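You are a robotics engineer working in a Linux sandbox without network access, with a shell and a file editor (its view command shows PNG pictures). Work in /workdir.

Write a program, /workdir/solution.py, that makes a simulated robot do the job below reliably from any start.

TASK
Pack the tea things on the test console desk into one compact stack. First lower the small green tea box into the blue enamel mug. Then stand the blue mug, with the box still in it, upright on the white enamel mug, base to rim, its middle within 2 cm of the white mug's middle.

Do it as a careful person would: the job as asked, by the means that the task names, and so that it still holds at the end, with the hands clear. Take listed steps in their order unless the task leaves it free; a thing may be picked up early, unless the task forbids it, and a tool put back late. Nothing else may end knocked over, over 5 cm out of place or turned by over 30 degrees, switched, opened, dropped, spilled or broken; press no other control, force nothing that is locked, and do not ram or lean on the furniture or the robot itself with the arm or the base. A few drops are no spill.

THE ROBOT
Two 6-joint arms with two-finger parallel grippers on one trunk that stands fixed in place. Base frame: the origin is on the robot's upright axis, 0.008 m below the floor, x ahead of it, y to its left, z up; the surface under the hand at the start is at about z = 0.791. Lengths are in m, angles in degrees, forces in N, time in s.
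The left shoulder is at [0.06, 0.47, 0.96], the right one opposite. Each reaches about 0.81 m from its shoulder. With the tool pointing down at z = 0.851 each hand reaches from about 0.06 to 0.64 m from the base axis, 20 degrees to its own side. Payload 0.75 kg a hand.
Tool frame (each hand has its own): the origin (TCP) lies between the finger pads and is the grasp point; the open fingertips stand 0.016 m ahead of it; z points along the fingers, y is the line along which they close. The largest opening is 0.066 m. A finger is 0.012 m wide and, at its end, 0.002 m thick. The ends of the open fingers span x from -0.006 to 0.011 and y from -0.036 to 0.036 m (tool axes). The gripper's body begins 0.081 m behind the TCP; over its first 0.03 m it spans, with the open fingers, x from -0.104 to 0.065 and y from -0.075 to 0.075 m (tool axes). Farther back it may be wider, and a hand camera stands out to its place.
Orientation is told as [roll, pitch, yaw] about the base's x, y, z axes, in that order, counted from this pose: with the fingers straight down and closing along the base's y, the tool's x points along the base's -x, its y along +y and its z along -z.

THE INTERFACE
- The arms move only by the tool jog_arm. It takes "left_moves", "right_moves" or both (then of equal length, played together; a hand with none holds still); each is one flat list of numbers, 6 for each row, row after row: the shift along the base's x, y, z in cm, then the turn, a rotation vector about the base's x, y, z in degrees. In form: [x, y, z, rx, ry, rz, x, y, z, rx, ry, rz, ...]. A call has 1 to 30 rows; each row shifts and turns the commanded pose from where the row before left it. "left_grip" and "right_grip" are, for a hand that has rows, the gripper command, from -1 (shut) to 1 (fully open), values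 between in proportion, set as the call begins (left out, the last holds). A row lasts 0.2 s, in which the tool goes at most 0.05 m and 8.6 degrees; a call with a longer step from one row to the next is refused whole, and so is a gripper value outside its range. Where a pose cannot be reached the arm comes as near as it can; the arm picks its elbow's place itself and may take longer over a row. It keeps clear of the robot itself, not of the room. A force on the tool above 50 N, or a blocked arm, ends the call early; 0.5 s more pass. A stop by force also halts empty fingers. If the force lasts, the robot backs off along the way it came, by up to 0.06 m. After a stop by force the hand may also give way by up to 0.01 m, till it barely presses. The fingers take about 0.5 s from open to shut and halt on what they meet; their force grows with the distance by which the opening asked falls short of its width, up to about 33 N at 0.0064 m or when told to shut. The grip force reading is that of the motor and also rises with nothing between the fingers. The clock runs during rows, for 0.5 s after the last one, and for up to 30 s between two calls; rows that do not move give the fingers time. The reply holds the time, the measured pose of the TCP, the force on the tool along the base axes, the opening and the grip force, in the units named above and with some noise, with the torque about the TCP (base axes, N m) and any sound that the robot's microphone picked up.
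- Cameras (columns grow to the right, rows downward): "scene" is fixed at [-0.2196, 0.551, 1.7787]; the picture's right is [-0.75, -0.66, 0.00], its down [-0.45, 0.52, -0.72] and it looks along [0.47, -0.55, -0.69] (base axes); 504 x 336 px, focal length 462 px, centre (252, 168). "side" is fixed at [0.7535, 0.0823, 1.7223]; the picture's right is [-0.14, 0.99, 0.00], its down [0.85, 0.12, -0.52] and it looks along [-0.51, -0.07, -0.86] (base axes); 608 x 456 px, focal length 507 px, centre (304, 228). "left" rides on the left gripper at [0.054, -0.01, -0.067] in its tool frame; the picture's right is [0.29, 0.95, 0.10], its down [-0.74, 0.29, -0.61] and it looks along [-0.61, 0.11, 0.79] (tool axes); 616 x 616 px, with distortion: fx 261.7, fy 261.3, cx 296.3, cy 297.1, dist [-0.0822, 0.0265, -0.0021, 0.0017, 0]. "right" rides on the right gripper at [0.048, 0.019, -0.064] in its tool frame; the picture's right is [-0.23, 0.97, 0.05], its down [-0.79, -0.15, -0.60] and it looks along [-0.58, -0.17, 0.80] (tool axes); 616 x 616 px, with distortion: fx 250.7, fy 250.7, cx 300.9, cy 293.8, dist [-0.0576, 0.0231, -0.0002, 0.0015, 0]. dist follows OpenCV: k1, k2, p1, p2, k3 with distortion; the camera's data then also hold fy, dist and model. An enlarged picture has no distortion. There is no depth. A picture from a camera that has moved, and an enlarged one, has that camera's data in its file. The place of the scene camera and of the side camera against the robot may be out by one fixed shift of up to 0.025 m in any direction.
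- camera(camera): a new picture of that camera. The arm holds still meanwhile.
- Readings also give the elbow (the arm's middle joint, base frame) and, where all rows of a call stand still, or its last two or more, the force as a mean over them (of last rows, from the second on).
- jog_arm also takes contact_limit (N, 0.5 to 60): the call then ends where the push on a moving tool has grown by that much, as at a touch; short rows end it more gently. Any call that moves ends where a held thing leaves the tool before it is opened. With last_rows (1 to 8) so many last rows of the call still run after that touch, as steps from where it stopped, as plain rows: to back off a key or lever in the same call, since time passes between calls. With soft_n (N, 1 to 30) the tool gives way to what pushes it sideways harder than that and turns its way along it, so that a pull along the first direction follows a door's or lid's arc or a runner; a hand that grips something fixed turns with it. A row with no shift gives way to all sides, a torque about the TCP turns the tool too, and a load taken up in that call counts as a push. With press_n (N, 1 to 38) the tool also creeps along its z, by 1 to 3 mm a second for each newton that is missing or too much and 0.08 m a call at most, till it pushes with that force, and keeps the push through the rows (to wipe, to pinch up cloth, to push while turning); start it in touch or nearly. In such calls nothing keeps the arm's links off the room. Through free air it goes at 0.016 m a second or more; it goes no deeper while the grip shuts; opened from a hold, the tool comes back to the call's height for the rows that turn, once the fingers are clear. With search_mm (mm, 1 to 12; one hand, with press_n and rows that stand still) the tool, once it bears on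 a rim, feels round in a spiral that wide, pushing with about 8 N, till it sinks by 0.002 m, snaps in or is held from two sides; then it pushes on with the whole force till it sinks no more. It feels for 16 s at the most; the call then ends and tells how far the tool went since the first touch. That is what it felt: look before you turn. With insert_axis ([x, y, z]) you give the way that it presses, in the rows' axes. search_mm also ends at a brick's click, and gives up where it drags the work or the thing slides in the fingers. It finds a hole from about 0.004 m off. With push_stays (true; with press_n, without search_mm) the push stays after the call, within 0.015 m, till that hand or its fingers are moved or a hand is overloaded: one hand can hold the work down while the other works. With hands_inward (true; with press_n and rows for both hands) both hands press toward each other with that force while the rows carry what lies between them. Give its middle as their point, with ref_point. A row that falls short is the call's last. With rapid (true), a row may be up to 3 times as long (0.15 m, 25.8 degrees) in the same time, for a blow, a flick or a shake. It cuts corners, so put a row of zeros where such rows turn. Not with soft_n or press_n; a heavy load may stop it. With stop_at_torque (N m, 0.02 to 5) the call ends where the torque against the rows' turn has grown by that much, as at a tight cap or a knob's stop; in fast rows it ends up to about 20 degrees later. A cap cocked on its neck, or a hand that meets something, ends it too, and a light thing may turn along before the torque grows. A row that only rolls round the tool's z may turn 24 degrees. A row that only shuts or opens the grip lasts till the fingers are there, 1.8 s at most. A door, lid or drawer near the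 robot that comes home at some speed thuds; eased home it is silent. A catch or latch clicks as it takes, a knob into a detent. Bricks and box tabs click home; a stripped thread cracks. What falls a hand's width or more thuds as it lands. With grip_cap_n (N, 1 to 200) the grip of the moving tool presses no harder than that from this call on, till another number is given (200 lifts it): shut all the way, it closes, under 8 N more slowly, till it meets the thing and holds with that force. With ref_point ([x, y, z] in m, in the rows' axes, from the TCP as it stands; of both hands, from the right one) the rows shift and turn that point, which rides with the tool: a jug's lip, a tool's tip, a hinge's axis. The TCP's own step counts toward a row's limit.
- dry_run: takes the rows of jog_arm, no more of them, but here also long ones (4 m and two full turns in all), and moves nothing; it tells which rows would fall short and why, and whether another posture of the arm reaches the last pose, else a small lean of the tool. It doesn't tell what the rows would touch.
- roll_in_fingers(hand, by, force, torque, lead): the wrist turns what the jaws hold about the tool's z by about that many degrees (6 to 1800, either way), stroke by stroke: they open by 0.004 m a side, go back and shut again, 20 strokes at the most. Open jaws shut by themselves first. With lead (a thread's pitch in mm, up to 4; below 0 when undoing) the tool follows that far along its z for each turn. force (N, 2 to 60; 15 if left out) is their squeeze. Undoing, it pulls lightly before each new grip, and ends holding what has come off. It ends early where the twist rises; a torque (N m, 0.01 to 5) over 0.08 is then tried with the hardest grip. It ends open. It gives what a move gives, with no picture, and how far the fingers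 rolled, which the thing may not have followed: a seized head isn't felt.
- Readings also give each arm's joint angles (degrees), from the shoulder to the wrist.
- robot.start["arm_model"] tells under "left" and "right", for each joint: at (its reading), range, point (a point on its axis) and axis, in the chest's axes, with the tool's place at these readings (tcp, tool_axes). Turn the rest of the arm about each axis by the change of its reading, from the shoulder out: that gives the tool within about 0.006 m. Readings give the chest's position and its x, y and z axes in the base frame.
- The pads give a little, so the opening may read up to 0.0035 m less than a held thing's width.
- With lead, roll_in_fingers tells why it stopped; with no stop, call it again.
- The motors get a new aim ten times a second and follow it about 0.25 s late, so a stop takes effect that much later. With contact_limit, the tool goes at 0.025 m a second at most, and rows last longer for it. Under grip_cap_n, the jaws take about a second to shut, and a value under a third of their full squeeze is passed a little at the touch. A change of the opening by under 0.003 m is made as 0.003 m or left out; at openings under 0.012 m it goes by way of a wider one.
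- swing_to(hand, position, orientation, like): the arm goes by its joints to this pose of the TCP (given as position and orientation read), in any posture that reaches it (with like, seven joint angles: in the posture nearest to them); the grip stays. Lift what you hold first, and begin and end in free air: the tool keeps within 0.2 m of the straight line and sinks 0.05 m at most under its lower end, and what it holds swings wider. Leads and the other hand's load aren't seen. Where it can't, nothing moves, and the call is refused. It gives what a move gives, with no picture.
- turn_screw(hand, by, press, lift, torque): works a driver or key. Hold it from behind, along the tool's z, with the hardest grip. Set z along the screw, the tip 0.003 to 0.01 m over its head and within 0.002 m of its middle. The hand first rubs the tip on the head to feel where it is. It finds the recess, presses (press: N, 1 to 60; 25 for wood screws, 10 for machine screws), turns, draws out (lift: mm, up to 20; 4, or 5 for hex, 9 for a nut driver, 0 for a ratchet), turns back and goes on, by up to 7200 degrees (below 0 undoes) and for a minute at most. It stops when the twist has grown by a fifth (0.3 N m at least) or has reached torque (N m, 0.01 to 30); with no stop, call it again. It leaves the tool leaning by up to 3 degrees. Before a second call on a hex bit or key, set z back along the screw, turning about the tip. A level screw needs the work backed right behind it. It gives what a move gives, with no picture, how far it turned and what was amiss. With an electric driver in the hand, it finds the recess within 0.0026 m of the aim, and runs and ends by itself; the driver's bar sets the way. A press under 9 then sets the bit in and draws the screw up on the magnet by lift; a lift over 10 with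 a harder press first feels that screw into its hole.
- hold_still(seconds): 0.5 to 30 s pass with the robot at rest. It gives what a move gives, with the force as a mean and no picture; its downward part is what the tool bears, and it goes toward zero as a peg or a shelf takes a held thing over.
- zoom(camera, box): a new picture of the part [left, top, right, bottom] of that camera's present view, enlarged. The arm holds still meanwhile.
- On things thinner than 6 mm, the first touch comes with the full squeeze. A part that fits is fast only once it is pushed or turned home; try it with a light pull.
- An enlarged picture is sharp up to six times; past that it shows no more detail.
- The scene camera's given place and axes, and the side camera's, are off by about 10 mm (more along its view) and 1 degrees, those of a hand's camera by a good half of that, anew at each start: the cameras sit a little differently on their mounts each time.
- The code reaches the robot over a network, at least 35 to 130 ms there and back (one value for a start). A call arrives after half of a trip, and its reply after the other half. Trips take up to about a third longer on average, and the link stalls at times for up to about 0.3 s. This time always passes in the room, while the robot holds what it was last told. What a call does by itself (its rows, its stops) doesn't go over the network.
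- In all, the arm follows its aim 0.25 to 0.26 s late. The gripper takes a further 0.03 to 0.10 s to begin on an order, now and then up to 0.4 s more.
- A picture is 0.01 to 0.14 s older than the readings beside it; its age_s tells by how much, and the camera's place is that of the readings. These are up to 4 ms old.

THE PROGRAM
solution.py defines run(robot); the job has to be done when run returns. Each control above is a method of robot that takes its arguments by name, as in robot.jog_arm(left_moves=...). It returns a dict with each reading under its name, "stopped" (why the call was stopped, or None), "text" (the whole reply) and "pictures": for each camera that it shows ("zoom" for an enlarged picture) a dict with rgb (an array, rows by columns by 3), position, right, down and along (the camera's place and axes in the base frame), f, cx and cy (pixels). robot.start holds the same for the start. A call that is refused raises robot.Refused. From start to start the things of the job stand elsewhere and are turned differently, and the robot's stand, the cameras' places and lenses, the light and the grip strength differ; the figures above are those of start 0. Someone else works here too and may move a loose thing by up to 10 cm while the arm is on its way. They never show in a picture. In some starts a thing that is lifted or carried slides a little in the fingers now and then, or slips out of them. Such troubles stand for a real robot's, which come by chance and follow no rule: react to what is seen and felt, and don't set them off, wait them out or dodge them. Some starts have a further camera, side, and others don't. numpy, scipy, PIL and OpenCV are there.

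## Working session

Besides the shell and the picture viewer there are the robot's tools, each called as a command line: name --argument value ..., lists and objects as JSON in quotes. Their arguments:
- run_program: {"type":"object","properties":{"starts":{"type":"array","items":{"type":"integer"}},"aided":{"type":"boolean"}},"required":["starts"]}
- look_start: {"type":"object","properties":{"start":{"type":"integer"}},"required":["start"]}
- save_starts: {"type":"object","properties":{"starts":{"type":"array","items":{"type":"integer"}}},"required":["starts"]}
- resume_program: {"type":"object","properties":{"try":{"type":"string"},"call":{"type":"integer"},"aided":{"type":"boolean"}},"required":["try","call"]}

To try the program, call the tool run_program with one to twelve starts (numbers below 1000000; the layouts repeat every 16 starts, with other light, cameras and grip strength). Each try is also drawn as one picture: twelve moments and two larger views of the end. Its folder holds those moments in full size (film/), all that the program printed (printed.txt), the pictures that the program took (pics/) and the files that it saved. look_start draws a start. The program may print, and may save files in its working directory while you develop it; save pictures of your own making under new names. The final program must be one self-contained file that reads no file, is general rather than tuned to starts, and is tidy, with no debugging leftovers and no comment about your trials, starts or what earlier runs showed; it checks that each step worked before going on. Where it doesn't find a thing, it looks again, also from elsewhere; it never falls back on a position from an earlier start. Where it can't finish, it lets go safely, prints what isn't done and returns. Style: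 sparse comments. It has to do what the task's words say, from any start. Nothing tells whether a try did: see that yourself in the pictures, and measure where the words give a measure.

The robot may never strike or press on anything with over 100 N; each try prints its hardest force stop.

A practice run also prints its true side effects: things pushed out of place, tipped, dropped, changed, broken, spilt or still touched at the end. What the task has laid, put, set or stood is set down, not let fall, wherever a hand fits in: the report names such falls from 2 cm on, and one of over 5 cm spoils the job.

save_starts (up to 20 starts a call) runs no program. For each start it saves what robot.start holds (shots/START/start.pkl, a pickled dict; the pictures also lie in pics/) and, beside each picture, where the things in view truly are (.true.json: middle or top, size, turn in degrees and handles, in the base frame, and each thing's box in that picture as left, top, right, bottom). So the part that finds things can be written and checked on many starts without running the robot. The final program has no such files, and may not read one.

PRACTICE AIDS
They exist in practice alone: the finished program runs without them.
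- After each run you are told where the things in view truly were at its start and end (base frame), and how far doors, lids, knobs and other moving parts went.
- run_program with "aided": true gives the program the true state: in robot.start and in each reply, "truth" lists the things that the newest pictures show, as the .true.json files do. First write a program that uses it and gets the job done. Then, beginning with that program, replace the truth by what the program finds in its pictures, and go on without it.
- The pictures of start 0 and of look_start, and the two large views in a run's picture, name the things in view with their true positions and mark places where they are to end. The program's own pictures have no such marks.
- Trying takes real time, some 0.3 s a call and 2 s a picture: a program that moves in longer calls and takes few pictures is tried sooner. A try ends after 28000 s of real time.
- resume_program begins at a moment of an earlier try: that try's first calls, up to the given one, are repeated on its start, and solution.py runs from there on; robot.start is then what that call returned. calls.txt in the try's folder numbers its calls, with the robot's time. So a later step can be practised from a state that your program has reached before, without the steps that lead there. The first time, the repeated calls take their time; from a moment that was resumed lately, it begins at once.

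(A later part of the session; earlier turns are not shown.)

run_program --starts '[300,301,302,303,304,305,306,307,308,309,310,311]'

```text
start 300: the program ran to its end; ended at 165 s after 153 calls; force stops 0; side effects: none; picture: runs/030_start300/film.png
truly, at the start (base frame, m): small tea box middle [0.475, -0.029, 0.747], turned 108.0 degrees; enamel mug middle [0.363, 0.024, 0.745], turned -35.0 degrees; enamel mug middle [0.245, -0.157, 0.745], turned 170.0 degrees; lid middle [0.476, 0.202, 0.868], turned -44.0 degrees; glass tea flask middle [0.476, 0.202, 0.793], turned -44.0 degrees; keyboard middle [0.422, -0.296, 0.72], turned -96.0 degrees; test console line selector middle [0.501, -0.437, 0.822], turned to 60.0 degrees (shut 0.0, open 120.0)
truly, at the end (base frame, m): small tea box middle [0.259, -0.161, 0.824], turned -62.0 degrees; enamel mug middle [0.245, -0.159, 0.817], turned 176.0 degrees; enamel mug middle [0.245, -0.158, 0.745], turned 170.0 degrees; test console line selector middle [0.501, -0.437, 0.822], turned to 60.0 degrees (shut 0.0, open 120.0); keyboard middle [0.422, -0.296, 0.72], turned -96.0 degrees; lid middle [0.476, 0.202, 0.868], turned -44.0 degrees; tied red test lead middle [0.239, -0.552, 0.715], turned -35.0 degrees; test console log button middle [0.491, -0.532, 0.813], slid to -0.0 (shut 0.0, open 0.004)
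truly, parts that move: test console line selector turns from 0 (shut) to 120 (open) degrees: 60 at the start, 60 to 60 on the way, 60 at the end; test console log button slides from 0 (shut) to 4 (open) mm: -0 at the start, -0 to -0 on the way, -0 at the end; test console computer door turns from 0 (shut) to 100 (open) degrees: 0 at the start, 0 to 0 on the way, 0 at the end
Done: lowering the tea box into the blue mug
Done: standing the blue mug on the white mug

start 301: the program ran to its end; ended at 231 s after 217 calls; force stops 0; side effects: none; picture: runs/030_start301/film.png
truly, at the start (base frame, m): small tea box middle [0.419, 0.131, 0.738], turned 103.0 degrees; enamel mug middle [0.418, -0.063, 0.735], turned 3.0 degrees; enamel mug middle [0.614, -0.26, 0.735], turned -58.0 degrees; lid middle [0.365, 0.214, 0.859], turned -59.0 degrees; glass tea flask middle [0.365, 0.214, 0.784], turned -59.0 degrees
truly, at the end (base frame, m): small tea box middle [0.61, -0.241, 0.813], turned 149.0 degrees; enamel mug middle [0.615, -0.259, 0.807], turned -54.0 degrees; enamel mug middle [0.614, -0.259, 0.735], turned -58.0 degrees; lid middle [0.365, 0.214, 0.859], turned -59.0 degrees; glass tea flask middle [0.365, 0.214, 0.784], turned -59.0 degrees
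truly, parts that move: test console computer door turns from 0 (shut) to 100 (open) degrees: 0 at the start, 0 to 0 on the way, 0 at the end; test console line selector turns from 0 (shut) to 120 (open) degrees: 60 at the start, 60 to 60 on the way, 60 at the end; test console log button slides from 0 (shut) to 4 (open) mm: -0 at the start, -0 to -0 on the way, -0 at the end
The blue mug has slid in the fingers and is put back.
Done: lowering the tea box into the blue mug
Done: standing the blue mug on the white mug

start 302: the program ran to its end; ended at 167 s after 160 calls; force stops 0; side effects: none; picture: runs/030_start302/film.png
truly, at the start (base frame, m): small tea box middle [0.534, 0.107, 0.846], turned -109.0 degrees; enamel mug middle [0.334, 0.049, 0.843], turned -44.0 degrees; enamel mug middle [0.321, -0.116, 0.843], turned -174.0 degrees; lid middle [0.544, 0.359, 0.987], turned -134.0 degrees; glass tea flask middle [0.544, 0.359, 0.9], turned -134.0 degrees; tied red test lead middle [0.357, -0.329, 0.809], turned -120.0 degrees; keyboard middle [0.55, -0.186, 0.815], turned -89.0 degrees; test console line selector middle [0.654, -0.193, 0.93], turned to 60.0 degrees (shut 0.0, open 120.0)
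truly, at the end (base frame, m): small tea box middle [0.334, -0.117, 0.931], turned 159.0 degrees; enamel mug middle [0.322, -0.12, 0.924], turned -158.0 degrees; enamel mug middle [0.321, -0.116, 0.843], turned -174.0 degrees; tied red test lead middle [0.357, -0.329, 0.809], turned -120.0 degrees; lid middle [0.544, 0.359, 0.987], turned -134.0 degrees; tied black test lead middle [0.394, -0.569, 0.809], turned -16.0 degrees; glass tea flask middle [0.544, 0.359, 0.9], turned -134.0 degrees; computer mouse middle [0.528, -0.494, 0.82], turned -122.0 degrees; keyboard middle [0.55, -0.186, 0.815], turned -89.0 degrees
truly, parts that move: test console line selector turns from 0 (shut) to 120 (open) degrees: 60 at the start, 60 to 60 on the way, 60 at the end; test console log button slides from 0 (shut) to 4 (open) mm: -0 at the start, -0 to -0 on the way, -0 at the end; test console print button slides from 0 (shut) to 4 (open) mm: -0 at the start, -0 to -0 on the way, -0 at the end
Done: lowering the tea box into the blue mug
Done: standing the blue mug on the white mug

start 303: the program ran to its end; ended at 184 s after 172 calls; force stops 0; side effects: none; picture: runs/030_start303/film.png
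truly, at the start (base frame, m): small tea box middle [0.434, 0.141, 0.748], turned -2.0 degrees; enamel mug middle [0.338, 0.186, 0.745], turned -44.0 degrees; enamel mug middle [0.298, -0.045, 0.745], turned -163.0 degrees; lid middle [0.424, 0.349, 0.866], turned -66.0 degrees; glass tea flask middle [0.424, 0.349, 0.792], turned -66.0 degrees; keyboard middle [0.473, -0.168, 0.721], turned -84.0 degrees; test console line selector middle [0.56, -0.276, 0.822], turned to 60.0 degrees (shut 0.0, open 120.0)
truly, at the end (base frame, m): small tea box middle [0.311, -0.042, 0.823], turned -117.0 degrees; enamel mug middle [0.299, -0.049, 0.817], turned -147.0 degrees; enamel mug middle [0.298, -0.045, 0.745], turned -164.0 degrees; lid middle [0.424, 0.349, 0.866], turned -66.0 degrees; glass tea flask middle [0.424, 0.349, 0.792], turned -66.0 degrees
truly, parts that move: test console line selector turns from 0 (shut) to 120 (open) degrees: 60 at the start, 60 to 60 on the way, 60 at the end; test console log button slides from 0 (shut) to 4 (open) mm: -0 at the start, -0 to -0 on the way, -0 at the end; test console print button slides from 0 (shut) to 4 (open) mm: -0 at the start, -0 to -0 on the way, -0 at the end
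Done: lowering the tea box into the blue mug
Done: standing the blue mug on the white mug

start 304: the program ran to its end; ended at 190 s after 172 calls; force stops 0; side effects: none; picture: runs/030_start304/film.png
truly, at the start (base frame, m): small tea box middle [0.571, 0.063, 0.836], turned -115.0 degrees; enamel mug middle [0.288, 0.108, 0.834], turned -41.0 degrees; enamel mug middle [0.394, -0.104, 0.834], turned -123.0 degrees; lid middle [0.529, 0.295, 0.97], turned -69.0 degrees; glass tea flask middle [0.529, 0.295, 0.886], turned -69.0 degrees; keyboard middle [0.566, -0.251, 0.806], turned -86.0 degrees
truly, at the end (base frame, m): small tea box middle [0.402, -0.091, 0.92], turned -161.0 degrees; enamel mug middle [0.396, -0.104, 0.913], turned -118.0 degrees; enamel mug middle [0.394, -0.104, 0.834], turned -123.0 degrees; lid middle [0.529, 0.295, 0.97], turned -69.0 degrees; glass tea flask middle [0.529, 0.295, 0.886], turned -69.0 degrees; tied red test lead middle [0.409, -0.471, 0.8], turned 63.0 degrees; keyboard middle [0.566, -0.251, 0.806], turned -86.0 degrees
truly, parts that move: test console line selector turns from 0 (shut) to 120 (open) degrees: 60 at the start, 60 to 60 on the way, 60 at the end; test console log button slides from 0 (shut) to 4 (open) mm: -0 at the start, -0 to -0 on the way, -0 at the end
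Done: lowering the tea box into the blue mug
Done: standing the blue mug on the white mug

start 305: the program ran to its end; ended at 260 s after 220 calls; force stops 0; side effects: none; picture: runs/030_start305/film.png
truly, at the start (base frame, m): small tea box middle [0.56, 0.061, 0.85], turned -93.0 degrees; enamel mug middle [0.406, 0.116, 0.848], turned -49.0 degrees; enamel mug middle [0.344, -0.174, 0.848], turned -79.0 degrees; lid middle [0.591, 0.322, 0.989], turned -116.0 degrees; glass tea flask middle [0.591, 0.322, 0.903], turned -116.0 degrees; keyboard middle [0.537, -0.234, 0.818], turned -94.0 degrees
truly, at the end (base frame, m): 
truly, parts that move: test console line selector turns from 0 (shut) to 120 (open) degrees: 60 at the start, 60 to 60 on the way, 60 at the end; test console log button slides from 0 (shut) to 4 (open) mm: -0 at the start, -0 to -0 on the way, -0 at the end
The blue mug has slid in the fingers and is put back.
Done: lowering the tea box into the blue mug
Done: standing the blue mug on the white mug

start 306: the program ran to its end; ended at 171 s after 163 calls; force stops 0; side effects: none; picture: runs/030_start306/film.png
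truly, at the start (base frame, m): small tea box middle [0.459, 0.099, 0.744], turned 169.0 degrees; enamel mug middle [0.267, 0.041, 0.742], turned -53.0 degrees; enamel mug middle [0.268, -0.205, 0.742], turned 19.0 degrees; lid middle [0.419, 0.261, 0.879], turned -125.0 degrees; glass tea flask middle [0.419, 0.261, 0.797], turned -125.0 degrees; keyboard middle [0.43, -0.233, 0.717], turned -86.0 degrees; test console line selector middle [0.583, -0.327, 0.818], turned to 60.0 degrees (shut 0.0, open 120.0); test console log button middle [0.589, -0.421, 0.809], slid to -0.0 (shut 0.0, open 0.004); test console print button middle [0.593, -0.477, 0.809], slid to -0.0 (shut 0.0, open 0.004); tied red test lead middle [0.3, -0.508, 0.711], turned -61.0 degrees
truly, at the end (base frame, m): small tea box middle [0.253, -0.206, 0.82], turned 33.0 degrees; enamel mug middle [0.268, -0.213, 0.813], turned -12.0 degrees; enamel mug middle [0.268, -0.205, 0.742], turned 19.0 degrees; lid middle [0.419, 0.261, 0.879], turned -125.0 degrees; tied red test lead middle [0.3, -0.508, 0.711], turned -61.0 degrees; keyboard middle [0.43, -0.233, 0.717], turned -86.0 degrees; glass tea flask middle [0.419, 0.261, 0.797], turned -125.0 degrees; test console line selector middle [0.583, -0.327, 0.818], turned to 60.0 degrees (shut 0.0, open 120.0)
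truly, parts that move: test console line selector turns from 0 (shut) to 120 (open) degrees: 60 at the start, 60 to 60 on the way, 60 at the end; test console log button slides from 0 (shut) to 4 (open) mm: -0 at the start, -0 to -0 on the way, -0 at the end; test console print button slides from 0 (shut) to 4 (open) mm: -0 at the start, -0 to -0 on the way, -0 at the end; test console clear button slides from 0 (shut) to 4 (open) mm: -0 at the start, -0 to -0 on the way, -0 at the end
Done: lowering the tea box into the blue mug
Done: standing the blue mug on the white mug

start 307: the program ran to its end; ended at 200 s after 196 calls; force stops 0; side effects: none; picture: runs/030_start307/film.png
truly, at the start (base frame, m): small tea box middle [0.494, 0.059, 0.74], turned 142.0 degrees; enamel mug middle [0.326, 0.02, 0.737], turned -46.0 degrees; enamel mug middle [0.295, -0.13, 0.737], turned -155.0 degrees; lid middle [0.521, 0.25, 0.876], turned -142.0 degrees; glass tea flask middle [0.521, 0.25, 0.794], turned -142.0 degrees; keyboard middle [0.49, -0.238, 0.711], turned -91.0 degrees
truly, at the end (base frame, m): small tea box middle [0.309, -0.116, 0.815], turned -4.0 degrees; enamel mug middle [0.297, -0.131, 0.809], turned -148.0 degrees; enamel mug middle [0.296, -0.129, 0.737], turned -155.0 degrees; lid middle [0.521, 0.25, 0.876], turned -142.0 degrees; tied red test lead middle [0.366, -0.462, 0.707], turned -18.0 degrees; glass tea flask middle [0.521, 0.25, 0.794], turned -142.0 degrees
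truly, parts that move: test console line selector turns from 0 (shut) to 120 (open) degrees: 60 at the start, 60 to 60 on the way, 60 at the end; test console log button slides from 0 (shut) to 4 (open) mm: -0 at the start, -0 to -0 on the way, -0 at the end; test console print button slides from 0 (shut) to 4 (open) mm: -0 at the start, -0 to -0 on the way, -0 at the end
Starting over: stopped in row 5 (left hand): the held thing left the tool; the commanded pose is now the measured one
Done: lowering the tea box into the blue mug
Done: standing the blue mug on the white mug

start 308: the program ran to its end; ended at 163 s after 156 calls; force stops 0; side effects: none; picture: runs/030_start308/film.png
truly, at the start (base frame, m): small tea box middle [0.525, 0.205, 0.837], turned -68.0 degrees; enamel mug middle [0.383, 0.12, 0.835], turned -42.0 degrees; enamel mug middle [0.343, -0.143, 0.835], turned 44.0 degrees; lid middle [0.466, 0.323, 0.975], turned -128.0 degrees; glass tea flask middle [0.466, 0.323, 0.889], turned -128.0 degrees; keyboard middle [0.522, -0.235, 0.806], turned -84.0 degrees; four hundred kilopascal pressure transmitter middle [0.599, 0.376, 0.837], turned -108.0 degrees
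truly, at the end (base frame, m): small tea box middle [0.334, -0.146, 0.924], turned -14.0 degrees; enamel mug middle [0.346, -0.146, 0.917], turned 24.0 degrees; enamel mug middle [0.343, -0.142, 0.835], turned 44.0 degrees; lid middle [0.466, 0.323, 0.975], turned -128.0 degrees; keyboard middle [0.522, -0.235, 0.806], turned -84.0 degrees; glass tea flask middle [0.466, 0.323, 0.889], turned -128.0 degrees
Done: lowering the tea box into the blue mug
Done: standing the blue mug on the white mug

start 309: the program ran to its end; ended at 183 s after 164 calls; force stops 0; side effects: none; picture: runs/030_start309/film.png
truly, at the start (base frame, m): small tea box middle [0.449, -0.05, 0.773], turned -158.0 degrees; enamel mug middle [0.296, 0.08, 0.77], turned -46.0 degrees; enamel mug middle [0.224, -0.324, 0.77], turned -91.0 degrees; test console line selector middle [0.464, -0.454, 0.85], turned to 60.0 degrees (shut 0.0, open 120.0); test console log button middle [0.456, -0.552, 0.84], slid to -0.0 (shut 0.0, open 0.004); test console print button middle [0.452, -0.61, 0.84], slid to -0.0 (shut 0.0, open 0.004); lid middle [0.429, 0.19, 0.899], turned -145.0 degrees; test console clear button middle [0.447, -0.668, 0.84], slid to -0.0 (shut 0.0, open 0.004); glass tea flask middle [0.429, 0.19, 0.821], turned -145.0 degrees; test console all stop button middle [0.442, -0.731, 0.84], slid to -0.0 (shut 0.0, open 0.004); keyboard middle [0.38, -0.304, 0.745], turned -94.0 degrees; computer mouse middle [0.301, -0.736, 0.749], turned -137.0 degrees; tied red test lead middle [0.145, -0.596, 0.74], turned -103.0 degrees
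truly, at the end (base frame, m): small tea box middle [0.226, -0.31, 0.851], turned -103.0 degrees; enamel mug middle [0.224, -0.323, 0.844], turned -90.0 degrees; enamel mug middle [0.223, -0.324, 0.77], turned -91.0 degrees; lid middle [0.429, 0.19, 0.899], turned -145.0 degrees; test console line selector middle [0.464, -0.454, 0.85], turned to 60.0 degrees (shut 0.0, open 120.0); keyboard middle [0.38, -0.304, 0.745], turned -94.0 degrees; test console log button middle [0.456, -0.552, 0.84], slid to -0.0 (shut 0.0, open 0.004); glass tea flask middle [0.429, 0.19, 0.821], turned -145.0 degrees; test console print button middle [0.452, -0.61, 0.84], slid to -0.0 (shut 0.0, open 0.004); tied red test lead middle [0.145, -0.596, 0.74], turned -103.0 degrees
truly, parts that move: test console line selector turns from 0 (shut) to 120 (open) degrees: 60 at the start, 60 to 60 on the way, 60 at the end; test console log button slides from 0 (shut) to 4 (open) mm: -0 at the start, -0 to -0 on the way, -0 at the end; test console print button slides from 0 (shut) to 4 (open) mm: -0 at the start, -0 to -0 on the way, -0 at the end; test console clear button slides from 0 (shut) to 4 (open) mm: -0 at the start, -0 to -0 on the way, -0 at the end; test console all stop button slides from 0 (shut) to 4 (open) mm: -0 at the start, -0 to -0 on the way, -0 at the end
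Done: lowering the tea box into the blue mug
Done: standing the blue mug on the white mug

start 310: the program ran to its end; ended at 179 s after 170 calls; force stops 0; side effects: none; picture: runs/030_start310/film.png
truly, at the start (base frame, m): small tea box middle [0.376, 0.123, 0.768], turned 160.0 degrees; enamel mug middle [0.256, 0.087, 0.766], turned -29.0 degrees; enamel mug middle [0.29, -0.26, 0.766], turned 77.0 degrees; lid middle [0.448, 0.24, 0.889], turned -125.0 degrees; glass tea flask middle [0.448, 0.24, 0.813], turned -125.0 degrees; keyboard middle [0.434, -0.253, 0.74], turned -90.0 degrees; test console line selector middle [0.529, -0.389, 0.844], turned to 60.0 degrees (shut 0.0, open 120.0)
truly, at the end (base frame, m): small tea box middle [0.283, -0.277, 0.845], turned 131.0 degrees; enamel mug middle [0.287, -0.258, 0.839], turned 89.0 degrees; enamel mug middle [0.29, -0.259, 0.766], turned 76.0 degrees; lid middle [0.448, 0.24, 0.889], turned -125.0 degrees; test console line selector middle [0.529, -0.389, 0.844], turned to 60.0 degrees (shut 0.0, open 120.0); keyboard middle [0.434, -0.253, 0.74], turned -90.0 degrees; glass tea flask middle [0.448, 0.24, 0.813], turned -125.0 degrees; size seventy-six capacitor middle [0.415, -0.542, 0.79], turned 88.0 degrees; test console log button middle [0.529, -0.485, 0.834], slid to -0.0 (shut 0.0, open 0.004); tied red test lead middle [0.279, -0.575, 0.735], turned -110.0 degrees
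truly, parts that move: test console line selector turns from 0 (shut) to 120 (open) degrees: 60 at the start, 60 to 60 on the way, 60 at the end; test console log button slides from 0 (shut) to 4 (open) mm: -0 at the start, -0 to -0 on the way, -0 at the end; test console print button slides from 0 (shut) to 4 (open) mm: -0 at the start, -0 to -0 on the way, -0 at the end; test console clear button slides from 0 (shut) to 4 (open) mm: -0 at the start, -0 to -0 on the way, -0 at the end
Done: lowering the tea box into the blue mug
Done: standing the blue mug on the white mug

start 311: the program ran to its end; ended at 175 s after 167 calls; force stops 0; side effects: none; picture: runs/030_start311/film.png
truly, at the start (base frame, m): small tea box middle [0.47, 0.191, 0.851], turned -179.0 degrees; enamel mug middle [0.329, 0.148, 0.849], turned -58.0 degrees; enamel mug middle [0.361, -0.175, 0.849], turned 178.0 degrees; lid middle [0.48, 0.39, 1.005], turned -130.0 degrees; glass tea flask middle [0.48, 0.39, 0.912], turned -130.0 degrees; keyboard middle [0.52, -0.169, 0.82], turned -85.0 degrees; four hundred kilopascal pressure transmitter middle [0.608, 0.295, 0.851], turned 177.0 degrees
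truly, at the end (base frame, m): small tea box middle [0.377, -0.18, 0.937], turned 152.0 degrees; enamel mug middle [0.361, -0.175, 0.93], turned 179.0 degrees; enamel mug middle [0.361, -0.175, 0.849], turned 177.0 degrees; lid middle [0.48, 0.39, 1.005], turned -130.0 degrees; tied red test lead middle [0.381, -0.535, 0.814], turned -16.0 degrees; glass tea flask middle [0.48, 0.39, 0.912], turned -130.0 degrees; keyboard middle [0.52, -0.169, 0.82], turned -85.0 degrees
truly, parts that move: test console line selector turns from 0 (shut) to 120 (open) degrees: 60 at the start, 60 to 60 on the way, 60 at the end; test console log button slides from 0 (shut) to 4 (open) mm: -0 at the start, -0 to -0 on the way, -0 at the end
Done: lowering the tea box into the blue mug
Done: standing the blue mug on the white mug
```

View /workdir/runs/030_start305/film.png

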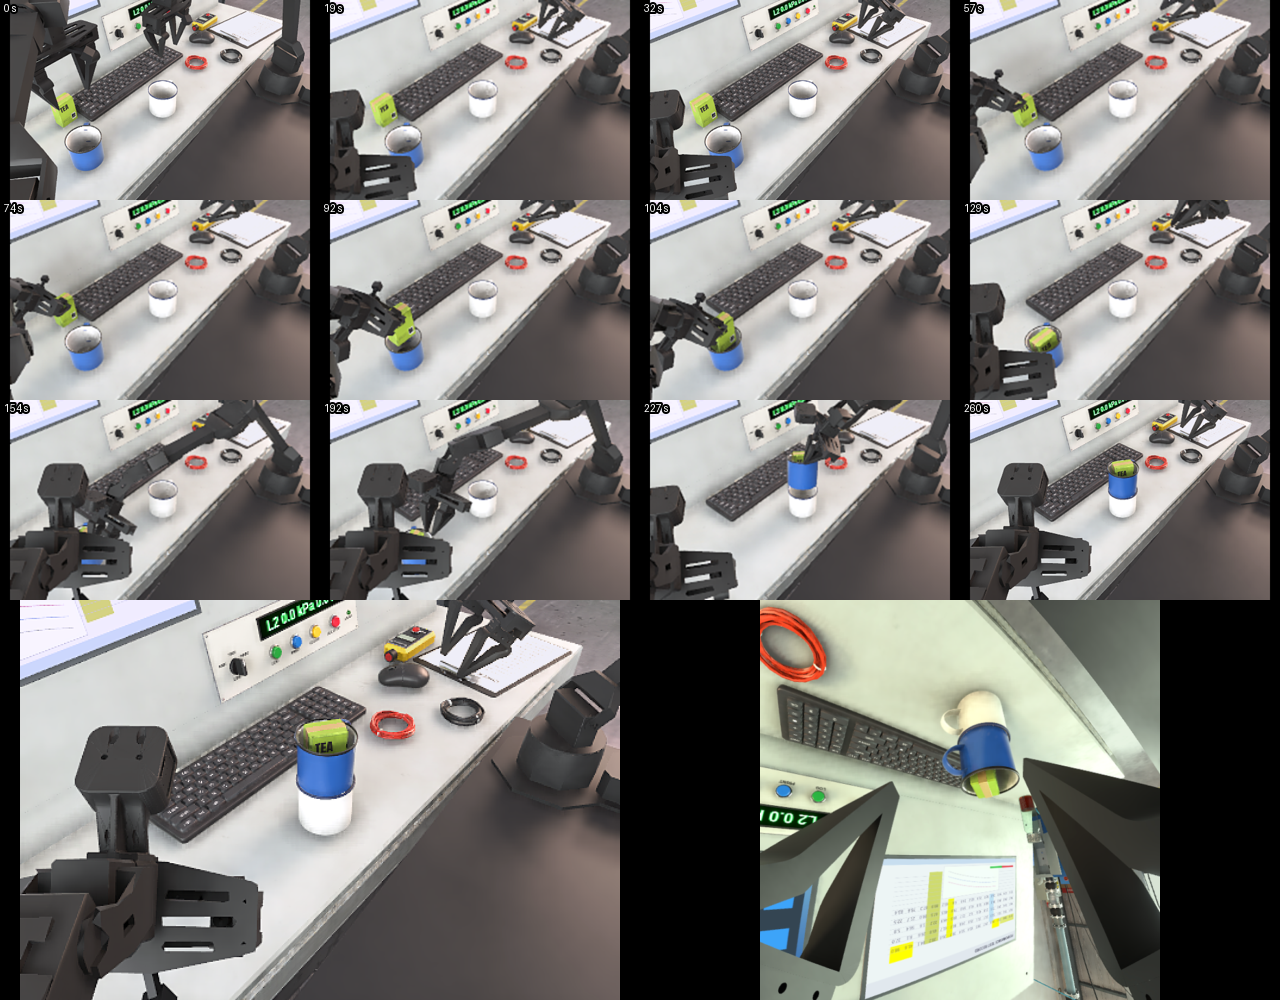

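```bash
cd /workdir; cmp solution.py /tmp/final_v2.py && echo same; ls runs/030_start305 runs/030_start305/film; echo; cat runs/030_start305/printed.txt; echo ----; cat runs/030_start307/printed.txt; echo ----; cut -c1-220 runs/030_start307/calls.txt | head -60; grep -nE "wrap|dbg" solution.py
```

```text
same
runs/030_start305:
calls.txt
film
film.png
pics
printed.txt
solution.py

runs/030_start305/film:
00_0s.png
01_19s.png
02_32s.png
03_57s.png
04_74s.png
05_92s.png
06_104s.png
07_129s.png
08_154s.png
09_192s.png
10_227s.png
11_260s.png

The blue mug has slid in the fingers and is put back.
Done: lowering the tea box into the blue mug
Done: standing the blue mug on the white mug
----
Starting over: stopped in row 5 (left hand): the held thing left the tool; the commanded pose is now the measured one
Done: lowering the tea box into the blue mug
Done: standing the blue mug on the white mug
----
1 2.1 s jog_arm
2 2.9 s swing_to
3 7.1 s jog_arm
4 9.1 s jog_arm
5 11.0 s jog_arm
6 11.8 s swing_to
7 16.2 s jog_arm
8 18.1 s jog_arm
9 18.1 s camera
10 18.2 s camera
11 18.3 s camera
12 18.4 s camera
13 19.7 s zoom
14 19.7 s zoom
15 19.8 s zoom
16 19.9 s zoom
17 21.7 s zoom
18 21.7 s zoom
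19 21.8 s zoom
20 21.9 s zoom
21 24.2 s zoom
22 24.3 s zoom
23 24.4 s zoom
24 24.4 s zoom
25 32.2 s jog_arm
26 34.3 s jog_arm
27 40.5 s jog_arm
28 40.5 s zoom
29 40.6 s zoom
30 40.7 s zoom
31 40.8 s zoom
32 42.4 s jog_arm
33 43.5 s jog_arm
34 44.7 s jog_arm
35 45.8 s jog_arm
36 47.0 s jog_arm
37 47.0 s zoom
38 47.1 s zoom
39 47.2 s zoom
40 47.2 s zoom
41 48.8 s jog_arm
42 49.9 s jog_arm
43 50.0 s zoom
44 50.0 s zoom
45 50.1 s zoom
46 50.2 s zoom
47 53.9 s jog_arm
48 55.8 s jog_arm
49 56.6 s swing_to
50 58.6 s hold_still
51 60.6 s hold_still
52 62.6 s jog_arm
53 68.9 s jog_arm
54 71.2 s jog_arm
55 73.2 s jog_arm
56 73.3 s camera
57 73.3 s camera
58 73.4 s camera
59 73.5 s camera
60 74.8 s zoom
871:    score = gaussian_filter1d(score, 1.5, mode="wrap")
```

View /workdir/runs/030_start307/film.png

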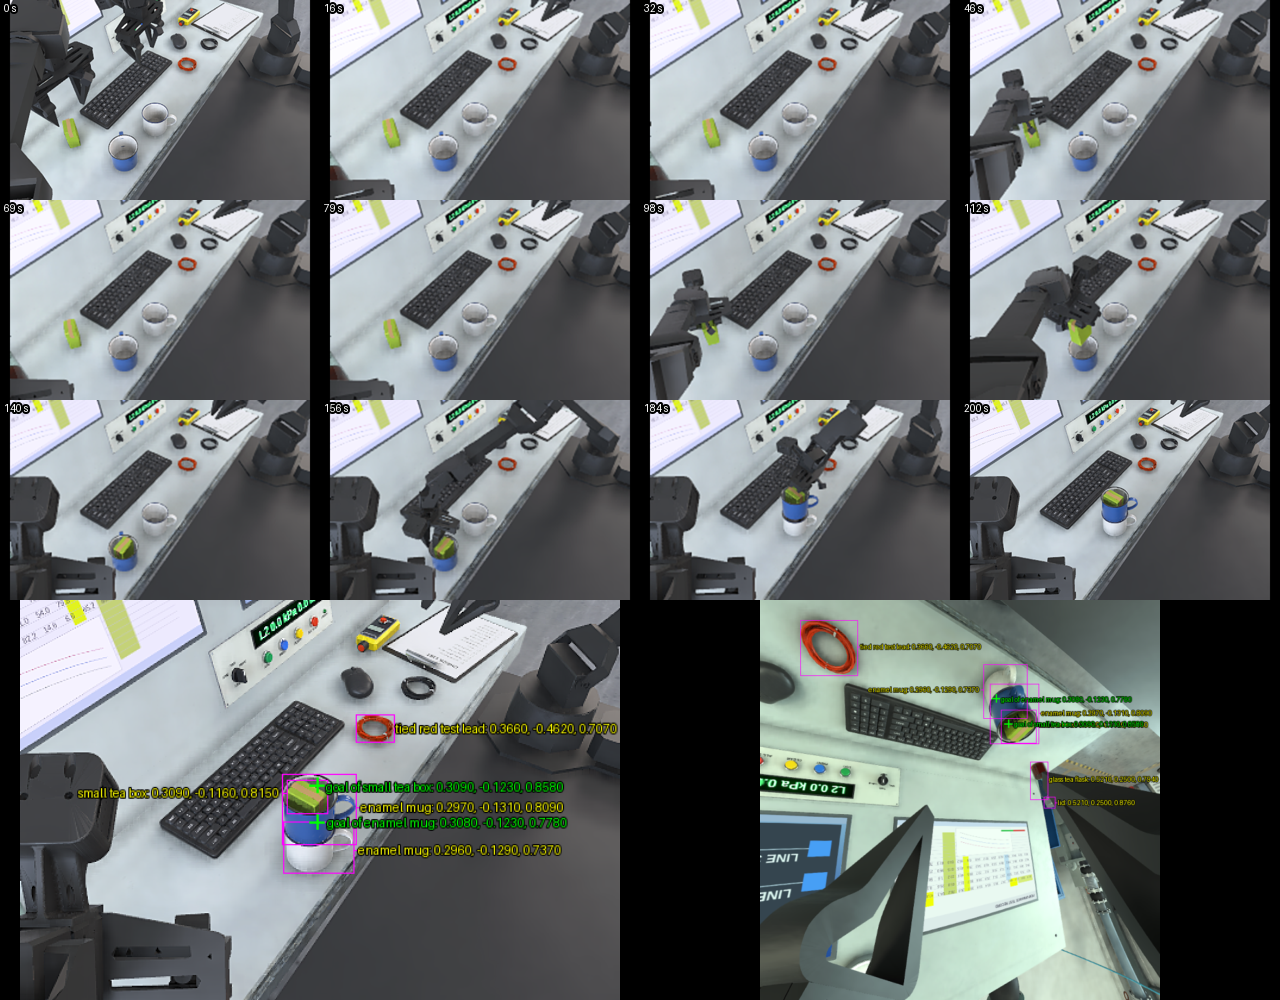

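```bash
cd /workdir; cmp solution.py runs/030_start307/solution.py && echo "same as the program that ran"; python3 -m py_compile solution.py && echo compiles; for s in 300 301 302 303 304 305 306 307 308 309 310 311; do echo "== $s"; cat runs/030_start$s/printed.txt; done
```

```text
same as the program that ran
compiles
== 300
Done: lowering the tea box into the blue mug
Done: standing the blue mug on the white mug
== 301
The blue mug has slid in the fingers and is put back.
Done: lowering the tea box into the blue mug
Done: standing the blue mug on the white mug
== 302
Done: lowering the tea box into the blue mug
Done: standing the blue mug on the white mug
== 303
Done: lowering the tea box into the blue mug
Done: standing the blue mug on the white mug
== 304
Done: lowering the tea box into the blue mug
Done: standing the blue mug on the white mug
== 305
The blue mug has slid in the fingers and is put back.
Done: lowering the tea box into the blue mug
Done: standing the blue mug on the white mug
== 306
Done: lowering the tea box into the blue mug
Done: standing the blue mug on the white mug
== 307
Starting over: stopped in row 5 (left hand): the held thing left the tool; the commanded pose is now the measured one
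Done: lowering the tea box into the blue mug
Done: standing the blue mug on the white mug
== 308
Done: lowering the tea box into the blue mug
Done: standing the blue mug on the white mug
== 309
Done: lowering the tea box into the blue mug
Done: standing the blue mug on the white mug
== 310
Done: lowering the tea box into the blue mug
Done: standing the blue mug on the white mug
== 311
Done: lowering the tea box into the blue mug
Done: standing the blue mug on the white mug
```

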